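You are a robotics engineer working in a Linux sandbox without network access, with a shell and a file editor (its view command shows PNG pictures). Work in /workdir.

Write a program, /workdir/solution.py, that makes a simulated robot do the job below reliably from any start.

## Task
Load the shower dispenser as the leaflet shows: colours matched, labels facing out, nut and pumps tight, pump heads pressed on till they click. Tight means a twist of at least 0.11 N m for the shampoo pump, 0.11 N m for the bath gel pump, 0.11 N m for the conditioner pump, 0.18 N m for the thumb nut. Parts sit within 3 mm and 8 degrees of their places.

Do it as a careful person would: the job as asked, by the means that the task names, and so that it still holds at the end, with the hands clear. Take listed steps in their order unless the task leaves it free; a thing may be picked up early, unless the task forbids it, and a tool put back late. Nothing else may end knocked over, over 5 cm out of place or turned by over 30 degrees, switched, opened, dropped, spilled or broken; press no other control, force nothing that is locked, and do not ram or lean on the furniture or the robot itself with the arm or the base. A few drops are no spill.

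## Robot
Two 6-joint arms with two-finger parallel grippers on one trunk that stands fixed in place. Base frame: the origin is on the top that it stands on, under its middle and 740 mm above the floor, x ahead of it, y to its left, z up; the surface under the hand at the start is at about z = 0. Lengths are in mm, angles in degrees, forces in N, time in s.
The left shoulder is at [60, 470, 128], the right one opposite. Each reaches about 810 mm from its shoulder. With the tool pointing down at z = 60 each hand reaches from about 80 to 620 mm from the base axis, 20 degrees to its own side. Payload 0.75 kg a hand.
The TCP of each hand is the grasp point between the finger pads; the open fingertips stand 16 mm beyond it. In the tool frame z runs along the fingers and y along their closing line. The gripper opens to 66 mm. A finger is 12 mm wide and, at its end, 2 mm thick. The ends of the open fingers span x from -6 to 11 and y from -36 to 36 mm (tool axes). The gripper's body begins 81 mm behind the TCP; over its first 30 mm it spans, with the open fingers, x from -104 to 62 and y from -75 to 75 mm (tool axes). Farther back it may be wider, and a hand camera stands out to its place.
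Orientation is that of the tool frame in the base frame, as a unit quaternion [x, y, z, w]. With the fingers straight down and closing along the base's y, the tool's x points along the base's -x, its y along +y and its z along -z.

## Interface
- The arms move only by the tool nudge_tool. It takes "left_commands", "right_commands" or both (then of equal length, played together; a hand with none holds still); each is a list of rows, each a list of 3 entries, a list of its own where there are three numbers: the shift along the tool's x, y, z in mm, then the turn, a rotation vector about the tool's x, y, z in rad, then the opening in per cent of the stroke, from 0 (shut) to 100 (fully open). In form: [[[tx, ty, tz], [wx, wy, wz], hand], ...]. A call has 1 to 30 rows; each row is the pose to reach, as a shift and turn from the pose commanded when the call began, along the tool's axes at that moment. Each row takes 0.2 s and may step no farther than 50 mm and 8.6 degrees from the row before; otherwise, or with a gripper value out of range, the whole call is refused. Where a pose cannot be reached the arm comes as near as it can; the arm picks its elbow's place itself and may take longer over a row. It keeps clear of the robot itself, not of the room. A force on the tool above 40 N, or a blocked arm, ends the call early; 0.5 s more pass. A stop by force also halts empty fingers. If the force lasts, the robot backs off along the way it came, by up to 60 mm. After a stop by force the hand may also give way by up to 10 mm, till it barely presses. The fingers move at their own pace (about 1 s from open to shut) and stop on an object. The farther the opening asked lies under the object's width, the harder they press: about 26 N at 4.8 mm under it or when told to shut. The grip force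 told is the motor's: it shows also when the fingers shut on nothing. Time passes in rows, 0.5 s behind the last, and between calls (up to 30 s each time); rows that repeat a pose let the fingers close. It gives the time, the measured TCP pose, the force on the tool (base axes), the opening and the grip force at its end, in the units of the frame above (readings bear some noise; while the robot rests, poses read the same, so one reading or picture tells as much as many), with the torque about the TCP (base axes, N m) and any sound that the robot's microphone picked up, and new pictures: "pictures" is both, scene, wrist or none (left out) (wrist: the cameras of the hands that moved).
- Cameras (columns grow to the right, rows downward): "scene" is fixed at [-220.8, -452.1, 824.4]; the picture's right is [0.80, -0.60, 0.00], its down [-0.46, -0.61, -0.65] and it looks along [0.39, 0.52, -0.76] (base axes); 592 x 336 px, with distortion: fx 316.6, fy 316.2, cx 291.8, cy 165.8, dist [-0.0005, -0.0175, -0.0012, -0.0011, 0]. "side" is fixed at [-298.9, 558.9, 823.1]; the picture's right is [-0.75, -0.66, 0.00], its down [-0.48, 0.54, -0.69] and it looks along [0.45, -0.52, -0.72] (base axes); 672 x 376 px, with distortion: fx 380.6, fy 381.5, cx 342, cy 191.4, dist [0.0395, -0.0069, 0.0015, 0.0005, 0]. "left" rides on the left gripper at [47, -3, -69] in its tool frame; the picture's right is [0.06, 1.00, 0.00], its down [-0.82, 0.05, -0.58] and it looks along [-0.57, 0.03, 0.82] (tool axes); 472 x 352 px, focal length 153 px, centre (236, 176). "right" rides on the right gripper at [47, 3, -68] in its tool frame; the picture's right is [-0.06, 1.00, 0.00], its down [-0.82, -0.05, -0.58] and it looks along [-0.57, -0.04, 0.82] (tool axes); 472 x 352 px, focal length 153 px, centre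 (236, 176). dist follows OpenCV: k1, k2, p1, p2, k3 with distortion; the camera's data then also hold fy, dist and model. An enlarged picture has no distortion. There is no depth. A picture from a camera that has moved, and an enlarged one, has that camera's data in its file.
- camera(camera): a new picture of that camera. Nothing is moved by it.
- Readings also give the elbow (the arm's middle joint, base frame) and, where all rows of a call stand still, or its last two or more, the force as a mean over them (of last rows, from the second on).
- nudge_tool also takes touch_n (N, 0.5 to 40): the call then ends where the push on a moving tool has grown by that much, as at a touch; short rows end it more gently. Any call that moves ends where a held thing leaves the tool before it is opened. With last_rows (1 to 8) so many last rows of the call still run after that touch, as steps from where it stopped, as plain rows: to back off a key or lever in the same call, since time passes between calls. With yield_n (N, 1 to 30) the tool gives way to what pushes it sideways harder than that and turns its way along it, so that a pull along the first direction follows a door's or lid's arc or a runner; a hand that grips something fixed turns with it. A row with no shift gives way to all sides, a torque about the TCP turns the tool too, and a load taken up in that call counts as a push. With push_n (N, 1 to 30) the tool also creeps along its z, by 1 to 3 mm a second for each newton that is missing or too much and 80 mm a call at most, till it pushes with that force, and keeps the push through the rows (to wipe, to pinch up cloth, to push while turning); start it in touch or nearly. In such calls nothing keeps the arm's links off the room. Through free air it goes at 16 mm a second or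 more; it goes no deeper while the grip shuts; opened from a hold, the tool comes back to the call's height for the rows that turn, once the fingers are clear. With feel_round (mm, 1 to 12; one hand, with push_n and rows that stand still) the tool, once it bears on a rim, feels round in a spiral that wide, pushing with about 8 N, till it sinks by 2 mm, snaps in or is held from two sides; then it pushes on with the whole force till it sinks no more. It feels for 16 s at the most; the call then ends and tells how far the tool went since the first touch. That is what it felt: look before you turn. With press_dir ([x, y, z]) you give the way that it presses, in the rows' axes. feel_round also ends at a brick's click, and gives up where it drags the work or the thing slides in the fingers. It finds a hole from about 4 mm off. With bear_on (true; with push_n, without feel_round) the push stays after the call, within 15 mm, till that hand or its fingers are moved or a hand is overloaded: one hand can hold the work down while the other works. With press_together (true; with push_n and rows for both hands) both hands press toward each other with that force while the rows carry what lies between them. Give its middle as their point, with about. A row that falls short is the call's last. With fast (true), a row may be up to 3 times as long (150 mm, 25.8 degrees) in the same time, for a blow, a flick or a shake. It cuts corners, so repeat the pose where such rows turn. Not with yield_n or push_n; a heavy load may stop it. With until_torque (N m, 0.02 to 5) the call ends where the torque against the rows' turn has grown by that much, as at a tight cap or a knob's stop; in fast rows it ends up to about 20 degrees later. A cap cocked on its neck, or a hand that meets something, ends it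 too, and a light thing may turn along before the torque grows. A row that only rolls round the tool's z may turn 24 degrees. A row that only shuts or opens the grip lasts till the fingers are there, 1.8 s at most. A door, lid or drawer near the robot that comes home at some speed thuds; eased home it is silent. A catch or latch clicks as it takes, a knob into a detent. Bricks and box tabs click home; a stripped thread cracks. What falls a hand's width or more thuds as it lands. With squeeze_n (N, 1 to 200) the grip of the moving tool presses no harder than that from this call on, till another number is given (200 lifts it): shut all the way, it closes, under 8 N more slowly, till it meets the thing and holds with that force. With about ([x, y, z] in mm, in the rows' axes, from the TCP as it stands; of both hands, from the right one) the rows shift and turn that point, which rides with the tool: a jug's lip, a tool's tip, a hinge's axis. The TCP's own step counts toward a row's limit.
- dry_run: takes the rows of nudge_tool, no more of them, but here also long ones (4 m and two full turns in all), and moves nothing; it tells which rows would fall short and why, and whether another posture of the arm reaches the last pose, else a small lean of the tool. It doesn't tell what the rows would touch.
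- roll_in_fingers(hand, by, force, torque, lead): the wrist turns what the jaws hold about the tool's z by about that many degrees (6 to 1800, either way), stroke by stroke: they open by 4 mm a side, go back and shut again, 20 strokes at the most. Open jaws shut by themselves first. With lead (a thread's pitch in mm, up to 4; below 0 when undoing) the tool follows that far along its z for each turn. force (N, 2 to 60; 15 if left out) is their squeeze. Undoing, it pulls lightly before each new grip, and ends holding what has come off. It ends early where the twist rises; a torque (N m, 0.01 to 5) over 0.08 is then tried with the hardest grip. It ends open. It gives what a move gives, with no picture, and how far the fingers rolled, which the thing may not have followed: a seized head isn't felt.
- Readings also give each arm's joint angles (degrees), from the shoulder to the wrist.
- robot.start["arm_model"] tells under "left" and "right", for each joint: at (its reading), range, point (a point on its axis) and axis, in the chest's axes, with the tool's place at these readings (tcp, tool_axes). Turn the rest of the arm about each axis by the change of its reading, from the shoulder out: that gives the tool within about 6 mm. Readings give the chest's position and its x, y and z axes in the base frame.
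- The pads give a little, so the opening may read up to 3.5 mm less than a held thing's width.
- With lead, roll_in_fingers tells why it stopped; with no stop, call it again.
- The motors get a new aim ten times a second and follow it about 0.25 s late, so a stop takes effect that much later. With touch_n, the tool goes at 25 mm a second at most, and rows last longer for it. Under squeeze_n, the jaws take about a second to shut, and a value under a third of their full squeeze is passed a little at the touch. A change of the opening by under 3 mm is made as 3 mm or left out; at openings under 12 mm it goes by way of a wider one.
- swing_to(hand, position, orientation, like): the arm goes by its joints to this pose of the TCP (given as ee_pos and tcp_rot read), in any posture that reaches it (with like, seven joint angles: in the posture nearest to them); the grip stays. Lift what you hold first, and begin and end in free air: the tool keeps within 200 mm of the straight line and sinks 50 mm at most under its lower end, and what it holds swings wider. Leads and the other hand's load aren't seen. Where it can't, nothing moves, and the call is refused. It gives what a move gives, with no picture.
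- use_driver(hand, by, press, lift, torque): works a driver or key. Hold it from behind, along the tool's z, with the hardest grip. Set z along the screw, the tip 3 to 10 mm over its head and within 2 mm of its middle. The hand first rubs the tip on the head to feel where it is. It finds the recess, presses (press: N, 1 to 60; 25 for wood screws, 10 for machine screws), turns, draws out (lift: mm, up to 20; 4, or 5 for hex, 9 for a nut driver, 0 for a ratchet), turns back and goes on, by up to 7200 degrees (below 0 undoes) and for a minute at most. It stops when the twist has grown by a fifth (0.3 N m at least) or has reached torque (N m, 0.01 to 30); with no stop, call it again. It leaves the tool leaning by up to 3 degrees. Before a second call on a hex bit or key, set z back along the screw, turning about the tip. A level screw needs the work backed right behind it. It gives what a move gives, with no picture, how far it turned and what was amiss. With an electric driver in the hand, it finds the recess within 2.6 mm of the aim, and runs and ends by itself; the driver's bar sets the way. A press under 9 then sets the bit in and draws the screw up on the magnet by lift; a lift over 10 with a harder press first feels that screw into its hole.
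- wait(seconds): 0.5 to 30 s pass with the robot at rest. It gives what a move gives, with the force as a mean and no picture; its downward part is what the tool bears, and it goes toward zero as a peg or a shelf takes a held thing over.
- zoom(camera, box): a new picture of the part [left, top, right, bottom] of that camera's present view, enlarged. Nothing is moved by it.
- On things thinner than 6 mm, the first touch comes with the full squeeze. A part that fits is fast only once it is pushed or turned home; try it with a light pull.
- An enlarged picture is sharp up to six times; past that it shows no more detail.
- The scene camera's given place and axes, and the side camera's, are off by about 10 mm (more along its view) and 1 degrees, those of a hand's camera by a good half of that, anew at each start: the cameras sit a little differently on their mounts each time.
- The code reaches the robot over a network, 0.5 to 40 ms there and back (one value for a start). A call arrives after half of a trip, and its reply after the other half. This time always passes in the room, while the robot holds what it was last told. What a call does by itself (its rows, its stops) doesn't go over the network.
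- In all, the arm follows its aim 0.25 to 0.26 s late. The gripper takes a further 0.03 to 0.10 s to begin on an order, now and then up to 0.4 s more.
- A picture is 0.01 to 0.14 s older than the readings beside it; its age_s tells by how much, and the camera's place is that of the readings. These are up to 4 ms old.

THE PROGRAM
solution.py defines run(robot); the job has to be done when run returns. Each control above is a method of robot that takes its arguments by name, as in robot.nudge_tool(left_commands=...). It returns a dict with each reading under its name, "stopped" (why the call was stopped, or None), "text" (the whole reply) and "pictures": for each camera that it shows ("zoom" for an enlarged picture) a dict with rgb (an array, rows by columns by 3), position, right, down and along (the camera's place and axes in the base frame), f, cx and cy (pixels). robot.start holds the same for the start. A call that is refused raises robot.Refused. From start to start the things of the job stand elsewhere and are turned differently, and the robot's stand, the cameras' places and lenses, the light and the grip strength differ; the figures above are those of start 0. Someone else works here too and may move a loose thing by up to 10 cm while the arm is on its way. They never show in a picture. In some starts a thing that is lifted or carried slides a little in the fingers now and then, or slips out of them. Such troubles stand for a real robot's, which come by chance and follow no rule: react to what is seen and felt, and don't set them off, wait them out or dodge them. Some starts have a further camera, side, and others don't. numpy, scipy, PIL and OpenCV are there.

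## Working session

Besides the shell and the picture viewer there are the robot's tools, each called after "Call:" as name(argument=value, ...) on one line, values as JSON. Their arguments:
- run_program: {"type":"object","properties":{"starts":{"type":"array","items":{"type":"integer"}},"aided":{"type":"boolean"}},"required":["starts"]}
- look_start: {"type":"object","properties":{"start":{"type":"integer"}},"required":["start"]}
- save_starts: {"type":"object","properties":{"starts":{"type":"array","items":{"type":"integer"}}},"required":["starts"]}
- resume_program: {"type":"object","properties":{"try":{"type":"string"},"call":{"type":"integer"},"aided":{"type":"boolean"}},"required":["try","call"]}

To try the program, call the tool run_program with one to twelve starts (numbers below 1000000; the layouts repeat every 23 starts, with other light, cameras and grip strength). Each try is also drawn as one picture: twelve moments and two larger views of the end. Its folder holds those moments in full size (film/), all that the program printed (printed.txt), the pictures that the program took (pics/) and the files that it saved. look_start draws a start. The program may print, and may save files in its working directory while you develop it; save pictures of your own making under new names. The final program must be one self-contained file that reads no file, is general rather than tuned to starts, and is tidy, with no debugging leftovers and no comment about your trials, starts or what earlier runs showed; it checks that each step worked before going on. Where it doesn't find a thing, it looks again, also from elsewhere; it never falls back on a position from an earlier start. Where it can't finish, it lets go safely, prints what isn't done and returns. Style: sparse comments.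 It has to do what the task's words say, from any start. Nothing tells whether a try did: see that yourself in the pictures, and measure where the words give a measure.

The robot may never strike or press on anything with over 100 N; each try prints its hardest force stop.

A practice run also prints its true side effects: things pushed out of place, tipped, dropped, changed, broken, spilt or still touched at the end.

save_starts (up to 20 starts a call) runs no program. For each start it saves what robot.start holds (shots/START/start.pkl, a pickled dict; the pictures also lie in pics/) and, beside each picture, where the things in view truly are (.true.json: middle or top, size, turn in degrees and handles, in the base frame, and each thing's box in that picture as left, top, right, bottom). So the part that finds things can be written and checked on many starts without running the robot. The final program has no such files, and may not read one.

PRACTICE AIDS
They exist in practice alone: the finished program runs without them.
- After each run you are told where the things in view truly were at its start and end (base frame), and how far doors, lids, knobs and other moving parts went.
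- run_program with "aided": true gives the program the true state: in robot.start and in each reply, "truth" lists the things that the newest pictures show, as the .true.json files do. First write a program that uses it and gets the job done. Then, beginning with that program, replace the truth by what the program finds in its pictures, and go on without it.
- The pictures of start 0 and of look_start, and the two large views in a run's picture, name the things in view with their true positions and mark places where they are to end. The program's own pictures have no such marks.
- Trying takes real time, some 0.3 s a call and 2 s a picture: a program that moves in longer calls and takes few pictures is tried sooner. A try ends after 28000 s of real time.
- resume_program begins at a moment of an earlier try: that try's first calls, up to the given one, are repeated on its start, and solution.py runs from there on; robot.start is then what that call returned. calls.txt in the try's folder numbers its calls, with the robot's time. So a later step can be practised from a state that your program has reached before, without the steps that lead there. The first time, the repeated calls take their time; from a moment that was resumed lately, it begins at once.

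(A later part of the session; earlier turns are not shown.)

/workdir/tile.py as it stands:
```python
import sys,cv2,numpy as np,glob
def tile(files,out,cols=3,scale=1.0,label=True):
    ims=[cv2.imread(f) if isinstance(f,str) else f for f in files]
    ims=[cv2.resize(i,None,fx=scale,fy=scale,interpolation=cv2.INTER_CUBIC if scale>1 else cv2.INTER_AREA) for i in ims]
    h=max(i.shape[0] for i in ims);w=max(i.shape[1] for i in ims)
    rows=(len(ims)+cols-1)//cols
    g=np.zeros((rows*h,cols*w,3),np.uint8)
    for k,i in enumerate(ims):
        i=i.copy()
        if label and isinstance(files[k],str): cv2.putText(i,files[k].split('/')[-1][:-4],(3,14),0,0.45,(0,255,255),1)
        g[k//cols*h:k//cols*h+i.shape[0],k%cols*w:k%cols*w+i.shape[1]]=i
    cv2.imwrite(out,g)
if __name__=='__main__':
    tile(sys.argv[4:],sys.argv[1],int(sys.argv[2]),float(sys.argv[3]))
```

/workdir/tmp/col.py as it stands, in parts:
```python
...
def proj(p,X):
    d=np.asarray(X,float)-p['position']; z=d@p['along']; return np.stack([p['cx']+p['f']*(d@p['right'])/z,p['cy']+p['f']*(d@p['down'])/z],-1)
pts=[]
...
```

View /workdir/tmp/a.png

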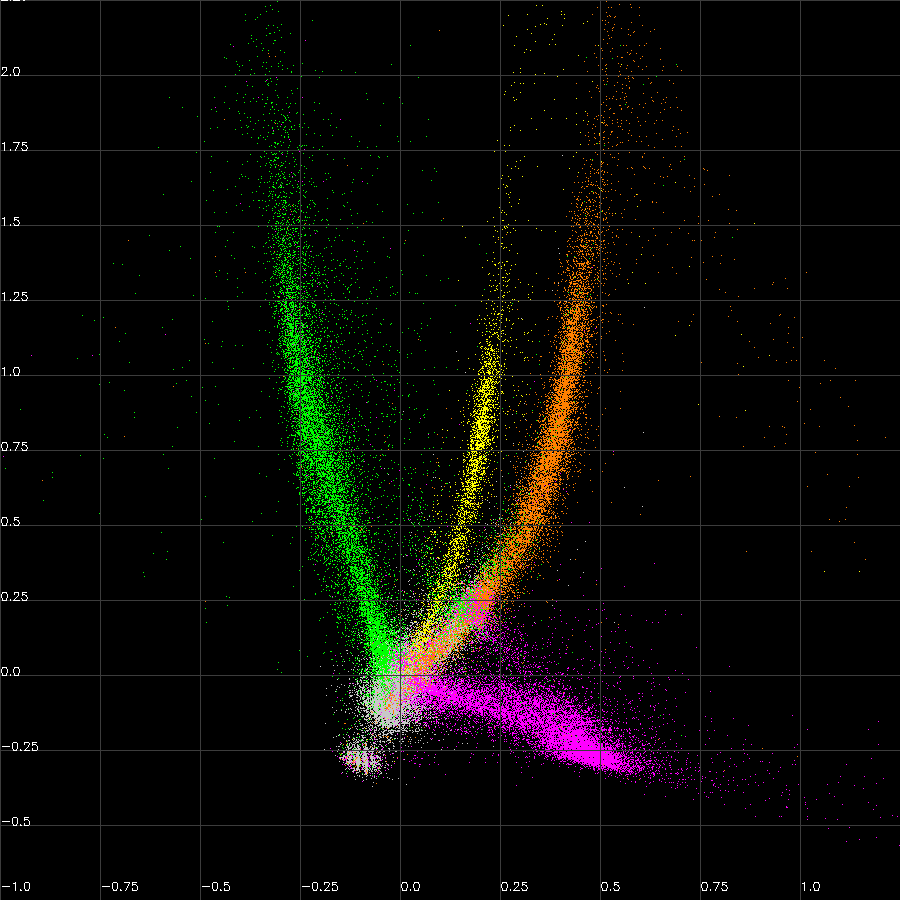

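```bash
cd /workdir; cat > src/geo.py <<'E'
import cv2
import numpy as np
from scipy.spatial import ConvexHull
from scipy.spatial.transform import Rotation

rad, deg, norm = np.radians, np.degrees, np.linalg.norm


# ---------------------------------------------------------------- geometry

def rot(v):
    return cv2.Rodrigues(np.asarray(v, float))[0]


def rotvec(R):
    return Rotation.from_matrix(R).as_rotvec()


def rx(a):
    return rot([a, 0, 0])


def ry(a):
    return rot([0, a, 0])


def rz(a):
    return rot([0, 0, a])


def pose(p=(0, 0, 0), R=None):
    T = np.eye(4)
    T[:3, 3] = p
    if R is not None:
        T[:3, :3] = R
    return T


def inv(T):
    return pose(-T[:3, :3].T @ T[:3, 3], T[:3, :3].T)


def apply(T, P):
    return np.asarray(P, float) @ T[:3, :3].T + T[:3, 3]


def shifted(T, d):
    return pose(T[:3, 3] + d, T[:3, :3])


def motion(x, pivot):
    """Shift x[:3] and turn x[3:] about the pivot, as a transform."""
    R = rot(x[3:])
    return pose(pivot + x[:3] - R @ pivot, R)


def gap(A, B):
    """Shift and turn that take pose B to pose A."""
    return np.r_[A[:3, 3] - B[:3, 3], rotvec(A[:3, :3] @ B[:3, :3].T)]


def skew(v):
    return np.array([[0, -v[2], v[1]], [v[2], 0, -v[0]], [-v[1], v[0], 0]])


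def lever(d):
    """Refers a small shift and turn to a point that lies d farther on."""
    A = np.eye(6)
    A[:3, 3:] = -skew(d)
    return A


def spread(xy, z, tilt, turn):
    return np.diag(np.square([xy, xy, z, rad(tilt), rad(tilt), rad(turn)]))


def heading(T):
    return np.arctan2(T[1, 0], T[0, 0])


def lean(T):
    return deg(np.arccos(np.clip(T[2, 2], -1, 1)))


def wrap(a):
    return (a + np.pi) % (2 * np.pi) - np.pi


def ramp(x, lo, hi):
    return np.clip((x - lo) / (hi - lo), 0, 1)
E
cat > src/vis.py <<'E'
from geo import *


# ---------------------------------------------------------------- shapes

class Solid:
    """Convex piece. It hides what is behind it; with rim, its outline is an edge."""

    def __init__(self, points, rim=True):
        self.points, self.rim = np.asarray(points, float), rim
        self.planes = np.unique(ConvexHull(self.points).equations.round(4), axis=0)
        self.mid = (self.points.min(0) + self.points.max(0)) / 2
        self.radius = norm(self.points - self.mid, axis=1).max()

    def crossed(self, eye, P, grow):
        """Where the rays from the eye (0) to the points (1) enter it; inf if they miss."""
        out = np.full(len(P), np.inf)
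        d = P - eye
        near = norm(np.cross(d, self.mid - eye), axis=1) < (self.radius + grow + 1) * norm(d, axis=1)
        if near.any():
            rate = d[near] @ self.planes[:, :3].T
            t = (grow - self.planes[:, :3] @ eye - self.planes[:, 3]) / np.where(abs(rate) < 1e-9, 1e-9, rate)
            enter, leave = np.where(rate < -1e-9, t, 0).max(1), np.where(rate >= -1e-9, t, np.inf).min(1)
            out[near] = np.where(enter < leave, enter, np.inf)
        return out


class Shape:
    """Convex pieces and sharp edges; an edge is (from, to, normal of each face, outline only)."""

    def __init__(self, solids, edges=(), flat=False):
        self.solids, self.flat = solids, flat
        self.edges = np.array([np.hstack(e) for e in edges]).reshape(-1, 13)


def ring(r, z, at=(0, 0), n=32):
    a = np.arange(n) * 2 * np.pi / n
    r = r * (1 + np.pi ** 2 / 3 / n ** 2)
    return np.c_[at[0] + r * np.cos(a), at[1] + r * np.sin(a), np.full(n, z)]


def oblong(x0, x1, y0, y1, z, r=0.0):
    a = np.linspace(0, np.pi / 2, 4 if r else 1)
    corners = [(x1 - r, y1 - r), (x0 + r, y1 - r), (x0 + r, y0 + r), (x1 - r, y0 + r)]
    return np.array([(x + r * np.cos(b), y + r * np.sin(b), z)
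                     for k, (x, y) in enumerate(corners) for b in a + k * np.pi / 2])


def turned(profile, at=(0, 0), rim=True):
    return Solid(np.vstack([ring(r, z, at) for r, z in profile]), rim)


def block(x0, x1, y0, y1, z0, z1, r=0.0, rim=True):
    return Solid(np.vstack([oblong(x0, x1, y0, y1, z, r) for z in (z0, z1)]), rim)


def border(loop, first=(0, 1), second=(1, 0), outline=False):
    """Edges of a level loop (anticlockwise); each face's normal is given as (outward, up)."""
    edges = []
    for a, b in zip(loop, np.roll(loop, -1, 0)):
        out = np.cross(b - a, [0, 0, 1]) / norm(b - a)
        edges.append((a, b, *(n[0] * out + [0, 0, n[1]] for n in (first, second)), outline))
    return edges


class Thing:
    def __init__(self, shape, T, tint=None):
        self.shape, self.T, self.tint = shape, T, tint

    def at(self, T):
        return Thing(self.shape, T, self.tint)

    def corners(self):
        return apply(self.T, np.vstack([s.points for s in self.shape.solids]))

    def hides(self, eye, P, grow):
        Ti = inv(self.T)
        eye, P = apply(Ti, eye), apply(Ti, P)
        return np.min([s.crossed(eye, P, grow) for s in self.shape.solids], 0) < 1


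# ---------------------------------------------------------------- pictures

class Picture:
    def __init__(self, data, table=(0.07, 0.19, 135.0)):
        self.rgb = np.asarray(data['rgb'], np.float32)
        self.h, self.w = self.rgb.shape[:2]
        self.f, self.centre = data['f'], np.array([data['cx'], data['cy']]) - 0.5
        self.T = pose(data['position'], Rotation.from_matrix(np.c_[data['right'], data['down'], data['along']]).as_matrix())
        self.table, self.masks = table, {}

    @property
    def eye(self):
        return self.T[:3, 3]

    def project(self, P):
        c = apply(inv(self.T), P)
        return self.centre + self.f * c[..., :2] / np.maximum(c[..., 2:], 1)

    def ray(self, uv):
        uv = (np.asarray(uv, float) - self.centre) / self.f
        return np.concatenate([uv, np.ones_like(uv[..., :1])], -1) @ self.T[:3, :3].T

    def on_level(self, uv, z):
        d = self.ray(uv)
        return self.eye + d * (z - self.eye[2]) / np.minimum(d[..., 2:], -1e-3)

    def inside(self, uv, margin=2):
        return (uv >= margin).all(-1) & (uv[..., 0] < self.w - 1 - margin) & (uv[..., 1] < self.h - 1 - margin)

    def sample(self, image, uv):
        uv = np.asarray(uv, np.float32)
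        return cv2.remap(image, uv[..., 0], uv[..., 1], cv2.INTER_LINEAR, borderMode=cv2.BORDER_REPLICATE)

    def chroma(self):
        """Log red/green, green/blue and brightness, each against the table's."""
        if 'chroma' not in self.masks:
            c = np.log(cv2.GaussianBlur(self.rgb, (0, 0), 0.8) + 4)
            self.masks['chroma'] = (c[..., 0] - c[..., 1] - float(self.table[0]), c[..., 1] - c[..., 2] - float(self.table[1]),
                                    c.max(2) - float(np.log(self.table[2])))
        return self.masks['chroma']

    def mask(self, tint):
        if tint not in self.masks:
            a, b, light = self.chroma()
            self.masks[tint] = np.float32({
                'green': lambda: ramp(-a, 0.06, 0.16) * ramp(b, 0.15, 0.45),
                'orange': lambda: ramp(a, 0.26, 0.35) * ramp(b, 0.35, 0.6),
                'pink': lambda: ramp(a, 0.14, 0.28) * ramp(0.3 * a - b, 0.0, 0.12),
                'brass': lambda: ramp(a, 0.02, 0.1) * ramp(-a, -0.42, -0.34) * ramp(b, 0.4, 0.7),
                'wood': lambda: ramp(a, 0.08, 0.15) * ramp(b, 0.08, 0.16) * ramp(-b, -0.7, -0.5),
                'black': lambda: ramp(-light, 0.6, 1.0) * ramp(-np.hypot(a + 0.04, b + 0.12), -0.35, -0.25),
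                'metal': lambda: ramp(-b, 0.04, 0.12) * ramp(-a, -0.15, -0.08) * ramp(light, -1.2, -0.9),
            }[tint]())
        return self.masks[tint]


# ---------------------------------------------------------------- fitting shapes to pictures

def outline(thing, pic, others=(), step=4.0):
    """Visible edge points of a thing, their normals in the picture, and which border on the background."""
    shape, eye = thing.shape, apply(inv(thing.T), pic.eye)
    e = shape.edges
    first, second = (((eye - e[:, :3]) * e[:, k:k + 3]).sum(1) > 0 for k in (6, 9))
    keep = np.where(e[:, 12] > 0, first != second, first | second)
    A, B, outer = [e[keep, :3]], [e[keep, 3:6]], [e[keep, 12] > 0]
    away = [e[keep, 6:9] + e[keep, 9:12]]
    for s in shape.solids:
        P = apply(thing.T, s.points)
        if s.rim and ((P - pic.eye) @ pic.T[:3, 2]).min() > 5:
            loop = s.points[cv2.convexHull(np.float32(pic.project(P)), returnPoints=False)[:, 0]]
            A, B = A + [loop], B + [np.roll(loop, -1, 0)]
            outer, away = outer + [np.ones(len(loop), bool)], away + [(loop + B[-1]) / 2 - s.mid]
    A, B, outer, away = (np.concatenate(x) for x in (A, B, outer, away))
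    a, b = pic.project(apply(thing.T, A)), pic.project(apply(thing.T, B))
    length = np.minimum(norm(b - a, axis=1), 900)
    ends = np.cumsum(length)
    if not len(ends) or ends[-1] < 2 * step:
        return np.zeros((0, 3)), np.zeros((0, 2)), np.zeros(0, bool)
    along = np.arange(step / 2, ends[-1], step)
    i = np.searchsorted(ends, along)
    Q = B[i] + (A[i] - B[i]) * ((ends[i] - along) / length[i])[:, None]
    P = apply(thing.T, Q)
    uv = pic.project(P)
    normal = (b - a)[i][:, ::-1] * [1, -1] / norm((b - a)[i], axis=1)[:, None]
    side = (pic.project(apply(thing.T, Q + 0.01 * away[i])) - uv) * normal
    normal *= np.where(side.sum(1) < 0, -1, 1)[:, None]
    ok = pic.inside(uv, 4) & ((P - pic.eye) @ pic.T[:3, 2] > 10)
    P, Q, normal, outer = P[ok], Q[ok], normal[ok], outer[i][ok]
    ok = np.ones(len(P), bool)
    if len(P) and not shape.flat:
        enter = np.min([s.crossed(eye, Q, -0.3) for s in shape.solids], 0)
        ok, outer = enter > 1, outer & np.isinf(enter)
    for other in others:
        if ok.any():
            ok[ok] = ~other.hides(pic.eye, P[ok], 0.7)
    return P[ok], normal[ok], outer[ok]


def pixel_rates(pic, P, pivot):
    """Change of each point's pixel with a shift and turn about the pivot: n x 2 x 6."""
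    c = apply(inv(pic.T), P)
    R = pic.T[:3, :3].T
    G = pic.f / c[:, 2, None, None] * (R[None, :2] - (c[:, :2] / c[:, 2:])[:, :, None] * R[None, 2:])
    return np.concatenate([G, np.cross((P - pivot)[:, None], G)], 2)


def edge_peaks(pic, uv, normal, outer, tint, reach):
    """The likeliest edges across each point: their offsets and weights, n x 4."""
    s = np.arange(-reach - 1, reach + 1.01, 0.5)
    line = uv[:, None] + s[None, :, None] * normal[:, None]
    along = normal[:, None, ::-1] * [1, -1]
    c = sum(pic.sample(pic.rgb, line + k * along) for k in (-1.3, 0, 1.3)) / 3
    c = cv2.GaussianBlur(c, (7, 1), 1.0)
    g = norm(c[:, 2:] - c[:, :-2], axis=2)
    lo, mid, hi = g[:, :-2], g[:, 1:-1], g[:, 2:]
    s = s[2:-2]
    contrast = mid / (30 + c[:, 2:-2].mean(2))
    weight = ramp(contrast, 0.025, 0.16) * (mid > lo) * (mid >= hi)
    if tint not in (None, 'metal'):
        within, beyond = (pic.sample(pic.mask(tint), line[:, 2:-2] + k * normal[:, None]) for k in (-2.5, 2.5))
        weight = weight * np.where(outer[:, None], 0.03 + 2 * within * (1 - beyond), 0.03 + 0.6 * np.maximum(within, beyond))
    offset = s + 0.25 * (hi - lo) / np.maximum(2 * mid - lo - hi, 1e-3)
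    best = np.argsort(-weight * np.exp(-0.5 * (s / reach) ** 2), 1)[:, :4]
    return np.take_along_axis(offset, best, 1), np.take_along_axis(weight, best, 1)


class Fit:
    """move: correction of the things; cov: its covariance at the pivot; share: part of the edges found."""

    def __init__(self, x, pivot, cov, info, share, count):
        self.x, self.pivot, self.cov, self.info, self.share, self.count = x, pivot, cov, info, share, count
        self.move = motion(x, pivot)


def rough_fit(things, pics, cov, pivot, others=(), tries=300):
    """Search the whole spread for the move that best lays the outlines round their colour."""
    rng = np.random.default_rng(0)
    x, scatter = np.zeros(6), np.linalg.cholesky(cov)
    prior, best = np.linalg.inv(cov), 0.0
    for stage in range(4):
        trials = x + np.vstack([np.zeros(6), rng.normal(size=(tries, 6)) @ scatter.T])
        R = Rotation.from_rotvec(trials[:, 3:]).as_matrix()
        score, count = np.zeros(len(trials)), 0
        D = motion(x, pivot)
        for pic in pics:
            for thing in things:
                P, normal, outer = outline(thing.at(D @ thing.T), pic, others, 5.0)
                keep = np.flatnonzero(outer)[::1 + outer.sum() // 120]
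                if len(keep) < 5:
                    continue
                P, normal = apply(inv(D), P[keep]), normal[keep]
                uv = pic.project((P - pivot) @ R.transpose(0, 2, 1) + pivot + trials[:, None, :3])
                blur = float(np.clip(0.3 * norm(uv.std(0), axis=1).mean(), 1.2, 0.25 * norm(uv[0].std(0)) + 1.2))
                m = cv2.GaussianBlur(pic.mask(thing.tint), (0, 0), blur)
                score += (pic.sample(m, uv - 1.5 * blur * normal) - pic.sample(m, uv + 1.5 * blur * normal)).sum(1)
                count += len(keep)
        if not count:
            return np.zeros(6), 0.0
        score = score / count - 0.004 * ((trials @ prior) * trials).sum(1)
        elite = trials[np.argsort(-score)[:12]]
        x, best = elite[:3].mean(0) if stage else elite[0], score.max()
        scatter = np.linalg.cholesky(0.8 * np.cov(elite.T) + 0.12 * scatter @ scatter.T)
    return x, best


def fit(things, pics, cov, pivot=None, others=(), rough=False, width=None):
    """Move a rigid group of things so that its edges lie on those in the pictures."""
    pivot = things[0].T[:3, 3].copy() if pivot is None else np.asarray(pivot, float)
    x = rough_fit(things, pics, cov, pivot, others)[0] if rough else np.zeros(6)
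    prior = np.linalg.inv(cov)
    info, share, count = np.zeros((6, 6)), 0.0, 0
    for stage in range(3):
        D = motion(x, pivot)
        group = [t.at(D @ t.T) for t in things]
        rows = []
        for pic in pics:
            for t in group:
                P, normal, outer = outline(t, pic, [o for o in group if o is not t] + list(others))
                if len(P):
                    J = np.einsum('nk,nkj->nj', normal, pixel_rates(pic, P, pivot + x[:3]))
                    if width is None:
                        width = 3.0 if rough else float(np.clip(np.sqrt(((J @ cov) * J).sum(1)).mean(), 1.5, 12))
                    rows.append((J, *edge_peaks(pic, pic.project(P), normal, outer, t.tint, int(2.5 * width) + 2)))
        if not rows:
            return Fit(np.zeros(6), pivot, cov, np.zeros((6, 6)), 0.0, 0)
        J, offset, weight = (np.concatenate(v) for v in zip(*rows))
        count, dx = len(J), np.zeros(6)
        last = max(1.0, 0.45 * width) if stage < 2 else 0.8
        for sigma in np.geomspace(width, last, 8):
            miss = offset - (J @ dx)[:, None]
            w = weight * np.exp(-0.5 * (miss / sigma) ** 2)
            w = w / (w.sum(1, keepdims=True) + 0.08) / (1 + count / 150)
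            info = (J.T * w.sum(1)) @ J
            dx += np.linalg.solve(info + prior, J.T @ (w * miss).sum(1) - prior @ (x + dx))
        share = float((((abs(offset - (J @ dx)[:, None]) < 1.5) * weight).max(1) > 0.1).mean())
        x = np.r_[x[:3] + dx[:3], rotvec(rot(dx[3:]) @ rot(x[3:]))]
        width = max(1.3, last)
    return Fit(x, pivot, np.linalg.inv(info + prior), info, share, count)
E
cat > src/devvis.py <<'E'
from vis import *
def draw(pic,things,others=(),scale=2,col=(0,0,255)):
    im=cv2.resize(np.clip(pic.rgb[...,::-1]*1.15,0,255).astype(np.uint8),None,fx=scale,fy=scale,interpolation=cv2.INTER_CUBIC)
    for t in things:
        P,n,outer=outline(t,pic,[o for o in things if o is not t]+list(others),3.0)
        for (u,v),o in zip(pic.project(P),outer):
            cv2.circle(im,(int(((u+.5)*scale-.5)*16),int(((v+.5)*scale-.5)*16)),10,(255,255,0) if o else col,-1,cv2.LINE_AA,4)
    return im
def shape_fit(make,params,views,free,iters=4,others=lambda v:(),verbose=True):
    """views: list of [pics, T, tint, cov]; adjusts params and each T."""
    params=dict(params)
    for it in range(iters):
        sh=make(params); H=np.eye(len(free))*0.05; g=np.zeros(len(free))
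        alt=[make({**params,k:params[k]+0.2}) for k in free]
        for v in views:
            pics,T,tint,cov=v[:4]; oth=others(v)
            f=fit([Thing(sh,T,tint)],pics,cov,others=oth,width=2.0); v[1]=T=f.move@T
            if f.share<0.4: continue
            rows=[]
            for pic in pics:
                P,n,outer=outline(Thing(sh,T,tint),pic,oth)
                if not len(P): continue
                uv=pic.project(P); J=np.einsum('nk,nkj->nj',n,pixel_rates(pic,P,T[:3,3]))
                off,w=edge_peaks(pic,uv,n,outer,tint,6)
                cols=[]
                from scipy.spatial import cKDTree
                for a in alt:
                    P2,n2,_=outline(Thing(a,T,tint),pic,(),0.7); uv2=pic.project(P2)
                    d,i=cKDTree(np.c_[uv2,n2*6]).query(np.c_[uv,n*6])
                    cols.append(np.where(d<3,((uv2[i]-uv)*n2[i]).sum(1),0)/0.2)
                rows.append((np.c_[np.array(cols).T,J],off,w))
            J,off,w=(np.concatenate(x) for x in zip(*rows))
            w=w*np.exp(-.5*(off/(2.0 if it<iters-2 else 1.2))**2); w=w/(w.sum(1,keepdims=True)+.08)
            A=(J.T*w.sum(1))@J; b=J.T@(w*off).sum(1); n=len(free)
            K=np.linalg.inv(A[n:,n:]+np.linalg.inv(cov)*1)
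            H+=A[:n,:n]-A[:n,n:]@K@A[n:,:n]; g+=b[:n]-A[:n,n:]@K@b[n:]
        d=np.linalg.solve(H,g)
        for k,x in zip(free,d): params[k]=round(params[k]+float(np.clip(x*1.2,-1,1)),2)
        if verbose: print(it,{k:params[k] for k in free},flush=True)
    if verbose: print('sd',dict(zip(free,np.sqrt(np.diag(np.linalg.inv(H))).round(2).tolist())))
    return params
E
cat > tmp/base1.py <<'E'
import sys,pickle,time; sys.path[:0]=['src','.']
from devvis import *
from tile import tile
def make(d):
    S=[Solid(np.vstack([oblong(d['pf'],d['pb'],-d['pl'],d['pl'],z,1.0) for z in(0,d['pt'])])),turned([(d['pr'],d['pt']),(d['pr'],d['pz'])],(d['px'],0)),turned([(d['sr'],d['pz']),(d['sr'],d['stz']-.6),(d['sr']-.6,d['stz'])],(d['px'],0))]
    E=border(ring(d['pr'],d['pz'],(d['px'],0)))+border(oblong(-d['bw'],d['bw'],-d['bl'],d['bl'],d['H'],5))
    w=d['pi']
    def wall(x0,x1,y0,y1,g): return Solid(np.vstack([oblong(x0,x1,y0,y1,d['pt']),oblong(x0,x1,y0,y1,d['H']-d['ch']),oblong(x0+g[0],x1-g[1],y0+g[2],y1-g[3],d['H'])]),False)
    c=d['ph']-w;p=d['pit']
    S+=[wall(-d['bw'],-w,-d['bl']+3,d['bl']-3,(0,c,0,0)),wall(w,d['bw'],-d['bl']+3,d['bl']-3,(c,0,0,0)),wall(-d['bw']+3,d['bw']-3,-d['bl'],-p-w,(0,0,0,c)),wall(-d['bw']+3,d['bw']-3,p+w,d['bl'],(0,0,c,0)),wall(-d['bw'],d['bw'],w,p-w,(0,0,c,c)),wall(-d['bw'],d['bw'],w-p,-w,(0,0,c,c))]
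    for y in(-p,0,p):
        E+=border(oblong(-d['ph'],d['ph'],y-d['ph'],y+d['ph'],d['H'],2),(0,1),(-.8,.6))+border(oblong(-w,w,y-w,y+w,d['H']-d['ch'],1.5),(-.8,.6),(-1,0))
    for x in(d['sf'],d['sb']):
        for y in(-100,100): S.append(turned([(d['scr'],d['pt']),(d['scr'],d['sz'])],(x,y)))
    return Shape(S,E)
P0=dict(pl=110,pf=-34,pb=70,pt=5,sf=-24,sb=60,sz=7,scr=4,pit=60,ph=23.5,pi=21.7,ch=2.5,H=32,px=52,pz=111.4,stz=128,pr=9,sr=3,bw=28,bl=88)
if __name__=='__main__':
    sh=make(P0); out=[];res=[]
    for s,B in((0,(164,52)),(1,(172,-40)),(9,(170,5))):
        L=pickle.load(open(f'runs/008_start{s}/log.pkl','rb')); last=None; n=0
        for name,k,r,note in L:
            if 'left_ee_pos' in r: last=r
            if name=='zoom' and k['box'][0]!=156:
                pic=Picture(r['pictures']['zoom']); T=pose([*B,0]); t0=time.time()
                cov=spread(6,4,0.5,4); piv=np.array([B[0]+15,B[1],20.])
                A=lever(piv-pic.eye); cov=cov+A@spread(5,5,2.5 if k['camera'] in('left','right') else .7,2 if k['camera'] in('left','right') else .7)@A.T
                f=fit([Thing(sh,T,'metal')],[pic],cov,piv,rough=True)
                print(s,k['camera'],n,'%.2f %d %.2fs'%(f.share,f.count,time.time()-t0),f.x[:3].round(1),deg(f.x[3:]).round(1)); n+=1
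                res.append((s,k['camera'],r['pictures']['zoom'],f.move@T,f.share,last))
                if s==0 and n<=12: out.append(draw(pic,[Thing(sh,f.move@T)],scale=1.4))
    tile(out,'tmp/a.png',3); pickle.dump(res,open('tmp/base1.pkl','wb'))
E
python3 tmp/base1.py
```

```text
0 scene 0 0.95 753 0.04s [-20.1  -2.5  17.6] [0.5 0.1 0.8]
0 side 1 0.94 839 0.05s [-2.9  3.3 -1.1] [-0.3  0.1  0.5]
0 left 2 0.86 915 0.04s [ 4.8 -2.8  0.3] [-0.3 -1.7 -4.4]
0 left 3 0.90 945 0.05s [-9.4  8.5 -3.8] [ 1.4 -0.9 -4.5]
0 left 4 0.98 863 0.04s [-4.   8.  -1.8] [ 2.3 -1.2 -4.2]
0 left 5 0.95 1068 0.05s [ 0.2  5.4 -1.5] [ 1.2 -2.  -4.5]
0 left 6 0.96 721 0.04s [ 1.5  6.  -4.4] [ 0.4 -2.2 -4. ]
0 left 7 0.95 893 0.04s [ 6.6  6.  -2.8] [ 0.7 -2.1 -4.1]
0 left 8 0.95 971 0.05s [8.5 5.7 2.7] [ 2.5 -2.9 -3.4]
0 left 9 0.94 913 0.05s [ 4.5  7.2 -1.5] [ 1.5 -2.5 -4. ]
0 left 10 0.95 792 0.04s [ 0.1 12.1 -3.7] [ 1.2 -1.4 -4.2]
0 left 11 0.95 1061 0.05s [-3.   6.2 -1.8] [ 1.5 -1.9 -4.3]
0 left 12 0.97 824 0.05s [-4.7 12.7 -4.6] [ 1.7 -1.  -4.5]
0 left 13 0.96 827 0.04s [ 2.6  4.8 -1.8] [ 0.3 -1.6 -4.4]
0 left 14 0.96 629 0.04s [ 7.3 11.1 -1.2] [ 2.1 -2.  -3.9]
0 left 15 0.95 967 0.05s [-3.4  5.9 -1. ] [ 2.6 -1.2 -4. ]
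0 left 16 0.94 1079 0.05s [-7.7 12.4 -2.2] [ 1.4 -0.5 -4.5]
0 left 17 0.96 795 0.04s [ 7.6  8.7 -1.9] [ 1.6 -1.7 -4.1]
0 left 18 0.91 1079 0.05s [-3.2 10.4 -3.6] [ 2.  -1.7 -4.2]
0 left 19 0.94 906 0.05s [-3.2  9.4 -2.4] [ 2.2 -1.3 -4.3]
0 left 20 0.96 941 0.04s [-11.3   7.5   0.1] [ 0.5  0.2 -4.6]
0 left 21 0.90 883 0.04s [7.7 7.9 0.3] [ 1.5 -1.8 -4.1]
0 left 22 0.89 929 0.04s [ 1.8 11.5  1.5] [ 3.3 -1.8 -3.4]
0 left 23 0.96 836 0.04s [-14.3  11.4  -1.5] [ 1.3  0.3 -4.4]
0 right 24 0.92 880 0.04s [ 7.4 -9.  -2.6] [-1.2 -0.4  0.1]
0 right 25 0.96 761 0.04s [ 2.3 -7.8 -1.5] [-1.1  0.7  0.4]
0 right 26 0.92 951 0.04s [ 4.9 -5.8  1. ] [-1.3 -0.8 -0.2]
0 right 27 0.94 939 0.04s [ 8.2 -8.1  2.3] [-1.6 -0.8 -0.4]
0 right 28 0.89 853 0.04s [-5.7 -9.3  3.7] [-1.6  0.7  0.4]
0 right 29 0.93 646 0.04s [-5.8 -6.1  0.6] [-1.5  0.4  0.2]
0 right 30 0.91 928 0.04s [ -3.8 -13.8   0.4] [-1.3 -0.6 -0. ]
0 right 31 0.88 1019 0.05s [ 1.4 -6.  -1.2] [-1.3 -0.4 -0. ]
0 right 32 0.94 1019 0.05s [-1.1 -6.1  0.3] [-1.4  0.5  0.2]
0 right 33 0.96 769 0.04s [-7.4 -9.   1.4] [-1.2  0.4  0.6]
0 right 34 0.96 784 0.04s [ 3.8 -9.2 -2.7] [-1.3  0.4  0.3]
0 right 35 0.85 761 0.04s [ 5.7 -2.7 -6.8] [-0.8 -1.1 -0.1]
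0 right 36 0.87 779 0.04s [ 4.1 -8.   2. ] [-1.5 -0.3  0. ]
0 right 37 0.93 860 0.04s [ 3.1 -8.1  1.3] [-1.3  0.5 -0.1]
0 right 38 0.95 1033 0.05s [ 3.1 -5.2 -2.4] [-1.3  0.   0.2]
0 right 39 0.97 779 0.04s [  6.2 -10.   -0.6] [-1.6  0.4  0.2]
0 right 40 0.95 776 0.04s [ 5.1 -7.6  1.4] [-1.6  0.4 -0. ]
0 right 41 0.95 890 0.04s [ 7.9 -9.4  2.3] [-1.6 -0.3 -0.2]
0 right 42 0.95 824 0.04s [-4.1 -5.2  1.4] [-1.3  0.4 -0.1]
0 right 43 0.96 1113 0.05s [-1.1 -5.1  0.6] [-1.3 -0.1 -0.2]
0 right 44 0.87 901 0.04s [ -3.6 -12.3  -0.7] [-1.2 -0.6 -0.6]
0 right 45 0.95 659 0.04s [-6.4 -6.8  0.7] [-1.5  0.5  0.1]
1 scene 0 0.92 707 0.04s [-14.3   7.4   1.9] [0.6 0.1 0. ]
1 side 1 0.97 829 0.05s [-8.5 -8.2  4.8] [-0.1 -0.1  0.1]
1 left 2 0.83 946 0.05s [-6.2  0.9 13.5] [ 0.8 -0.2  2.3]
1 left 3 0.90 1013 0.05s [-9.7 -7.2 12.9] [0.3 0.6 2.4]
1 left 4 0.91 921 0.04s [-13.2  -9.7  14.3] [-0.4 -0.   2.5]
1 left 5 0.92 1142 0.05s [-13.5  -3.2  13.9] [0.5 0.6 2.3]
1 left 6 0.94 746 0.04s [-6.7 -0.2 10.7] [0.2 1.  2.3]
1 left 7 0.95 801 0.04s [-11.1   0.9  12.1] [0.8 0.8 2.2]
1 left 8 0.90 963 0.05s [-14.9  -3.1  11.3] [-1.3 -0.3  2.3]
1 left 9 0.89 928 0.04s [-12.5  -1.6  13. ] [0.  0.3 2.5]
1 left 10 0.94 819 0.04s [-8.9 -4.8 13. ] [0.  0.3 2.5]
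1 left 11 0.91 1109 0.05s [-11.   -3.5  13.6] [0.2 0.1 2.5]
1 left 12 0.97 834 0.04s [-13.6  -9.8  15.5] [0.3 1.3 2.4]
1 left 13 0.91 796 0.04s [-8.6 -0.8 13.4] [0.8 0.4 2.3]
1 left 14 0.65 679 0.04s [-12.1 -10.7   2.6] [-1.6  0.1  1.9]
1 left 15 0.88 1027 0.05s [-13.2 -10.2  14.3] [-0.7 -1.   2.5]
1 left 16 0.96 1116 0.05s [-9.2 -8.1 13.6] [0.7 0.3 2.5]
1 left 17 0.56 861 0.04s [ -9.6 -14.1  -2. ] [-2.7 -1.1  1.1]
1 left 18 0.91 1096 0.05s [-12.3  -7.1  13.7] [-0.2  0.1  2.6]
1 left 19 0.93 913 0.04s [-14.3 -10.   14.7] [-0.1  0.6  2.4]
1 left 20 0.94 981 0.05s [-5.5 -9.4 12.1] [0.7 0.  2.5]
1 left 21 0.91 826 0.04s [-13.3  -1.5   9.9] [-0.6  0.6  2.2]
1 left 22 0.89 951 0.05s [-16.4   1.6  13.1] [ 0.1 -0.5  2.3]
1 left 23 0.91 840 0.04s [-15.3  -5.8  12.9] [0.  2.1 1.8]
1 right 24 0.90 883 0.04s [-17.5 -10.1  -1.9] [0.4 0.8 2.7]
1 right 25 0.90 1050 0.05s [-16.9  -7.9  -2.6] [0.4 1.3 2.2]
1 right 26 0.85 944 0.05s [-12.9  -4.7  -2.1] [0.5 0.7 2.7]
1 right 27 0.88 806 0.04s [-9.7  6.5  1.3] [ 2.1 -0.9  1.8]
1 right 28 0.93 616 0.04s [-7.4 -2.5  2.1] [ 0.7 -1.1  1.9]
1 right 29 0.88 928 0.05s [-15.3   8.6   2. ] [ 1.7 -1.   2.4]
1 right 30 0.88 1057 0.05s [-10.7  -2.4   0.2] [ 1.  -0.8  2.4]
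1 right 31 0.87 1115 0.05s [-12.2  -3.6   0.4] [ 1.6 -0.1  2.4]
1 right 32 0.89 771 0.04s [-3.3  5.6  3.7] [ 1.9 -1.8  1.3]
1 right 33 0.88 810 0.04s [-14.9  -5.9   0.8] [ 2.  -0.3  2.1]
1 right 34 0.78 790 0.04s [-14.    1.4  -4.4] [ 0.4 -0.7  2.8]
1 right 35 0.80 776 0.04s [-5.3 -9.2 -0.8] [ 0.5 -1.   2.2]
1 right 36 0.87 825 0.05s [ -9.6 -12.5  -0.9] [1.  0.1 2.2]
1 right 37 0.88 1094 0.05s [-11.1  -7.3  -1.5] [-0.2  0.7  2.6]
1 right 38 0.91 1022 0.05s [-15.9  -5.   -0. ] [1.7 0.2 2.3]
1 right 39 0.77 757 0.05s [-19.4  -8.6  -0.8] [0.4 3.  2.7]
1 right 40 0.92 736 0.04s [-13.4 -12.5  -1.3] [1.4 0.7 2.4]
1 right 41 0.83 768 0.04s [-22.1  -9.6  -2. ] [-0.2  2.7  3.4]
1 right 42 0.93 867 0.04s [-18.  -10.6  -0.6] [1.3 1.1 2.5]
1 right 43 0.91 799 0.04s [-10.4  -3.7  -0.8] [ 1.2 -0.1  2.6]
1 right 44 0.91 1111 0.05s [-10.1  -5.7  -0.5] [ 0.7 -0.2  2.6]
1 right 45 0.78 836 0.04s [-14.4  -0.8  -2.3] [ 0.1 -0.5  2.7]
9 scene 0 0.31 650 0.04s [ 21.2 -12.8  14.7] [ 0.3 -0.   0.7]
9 side 1 0.28 740 0.06s [25.8 -6.9  8.3] [-0.7 -0.7 -1. ]
9 left 2 0.87 880 0.05s [-10.2  -5.6  -5.8] [0.6 0.5 1. ]
9 left 3 0.90 969 0.05s [-9.6 -2.8 -5.4] [-0.4  0.7  1.1]
9 left 4 0.96 901 0.04s [-6.  -1.5 -4.4] [-0.4  0.2  1.2]
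9 left 5 0.98 1062 0.05s [-10.1  -3.3  -6. ] [-0.1  0.7  1.1]
9 left 6 0.98 727 0.04s [ -9.1 -10.5  -3.1] [0.2 1.1 1. ]
9 left 7 0.96 868 0.04s [-10.2  -7.7  -4.5] [0.4 1.3 0.8]
9 left 8 0.95 922 0.05s [-4.9 -6.1 -3.3] [-0.1  0.9  1.1]
9 left 9 0.95 883 0.04s [-7.3 -6.  -4.9] [-0.1  0.7  1.1]
9 left 10 0.96 775 0.04s [-7.1 -7.4 -4.3] [-0.   1.   1.1]
9 left 11 0.93 1040 0.05s [-7.9 -2.5 -6. ] [-0.3  0.5  1.1]
9 left 12 0.99 804 0.05s [-11.8  -5.5  -4.8] [-0.3  1.1  1.1]
9 left 13 0.95 810 0.04s [-9.3 -6.3 -5.2] [0.4 1.1 1. ]
9 left 14 0.95 727 0.04s [-6.7 -8.7 -3.4] [0.1 1.1 1.1]
9 left 15 0.94 967 0.05s [-7.6 -0.  -5.3] [-0.4 -0.3  1.1]
9 left 16 0.95 1049 0.05s [-8.1 -3.8 -4.6] [-0.   0.9  1.1]
9 left 17 0.94 848 0.04s [ -8.8 -10.4  -3.5] [0.1 0.9 1.1]
9 left 18 0.93 1053 0.05s [-6.2 -3.9 -5. ] [-0.5  0.5  1.2]
9 left 19 0.96 908 0.05s [-8.8 -3.2 -5.1] [-0.3  0.6  1.2]
9 left 20 0.97 975 0.05s [-11.   -1.4  -4.7] [0.1 0.8 1.1]
9 left 21 0.97 894 0.04s [-7.7 -7.3 -3.9] [0.3 0.5 1.1]
9 left 22 0.23 760 0.05s [-33.7  -5.2 -18.4] [-1.9  6.2  0.5]
9 left 23 0.95 913 0.05s [-7.7 -1.9 -4.8] [-0.1  0.7  1.2]
9 right 24 0.91 813 0.04s [-13.5   5.8   8. ] [ 1.6  0.1 -1.5]
9 right 25 0.75 772 0.05s [-8.5  8.6  4.1] [ 2.5  0.6 -3.1]
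9 right 26 0.95 657 0.04s [-9.4  6.2  8.8] [ 0.4  0.6 -1.9]
9 right 27 0.90 1032 0.05s [-19.3   2.7   4.5] [ 1.4 -0.1 -1.4]
9 right 28 0.94 876 0.05s [-16.8   6.8   3.3] [ 1.1 -0.2 -1.4]
9 right 29 0.89 980 0.05s [-16.8  -2.3   4.9] [ 1.2 -0.2 -1.3]
9 right 30 0.90 776 0.05s [-11.4 -10.3   3.4] [ 0.5  0.8 -1.7]
9 right 31 0.86 662 0.04s [-12.8  -5.8   6.9] [ 0.6  0.6 -1.7]
9 right 32 0.92 966 0.05s [-8.6 -9.9  3.1] [ 0.8  0.3 -1.6]
9 right 33 0.90 1079 0.05s [-17.7  -1.4   6.6] [ 1.1  0.4 -1.5]
9 right 34 0.92 1073 0.05s [-14.1   0.7   9. ] [ 0.7  0.3 -1.7]
9 right 35 0.96 777 0.04s [-14.7  -8.8   2.3] [ 0.8  1.1 -1.5]
9 right 36 0.90 794 0.04s [-11.5   5.9   9.6] [ 1.   0.6 -1.8]
9 right 37 0.29 762 0.04s [ 3.7  3.5 -1.9] [ 2.3  2.4 -0.4]
9 right 38 0.85 832 0.04s [-20.7   4.8   7.6] [ 1.3  0.7 -1.3]
9 right 39 0.93 727 0.04s [-16.6   7.6   9.8] [ 1.6  0.7 -1.7]
9 right 40 0.55 1055 0.05s [-14.8  -4.   -4.4] [-0.8 -1.  -1.5]
9 right 41 0.92 1040 0.05s [-13.8   2.5   7.2] [ 1.   0.1 -1.8]
9 right 42 0.84 755 0.04s [-9.9  7.9  4.9] [ 1.5  1.5 -2.4]
9 right 43 0.82 722 0.04s [-14.9   8.7   7. ] [ 2.6  2.3 -2.2]
9 right 44 0.91 741 0.05s [-9.3 11.   3.6] [ 0.8  1.1 -1.7]
9 right 45 0.96 880 0.05s [-13.4   8.5   4.8] [ 0.9  0.1 -1.6]
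```

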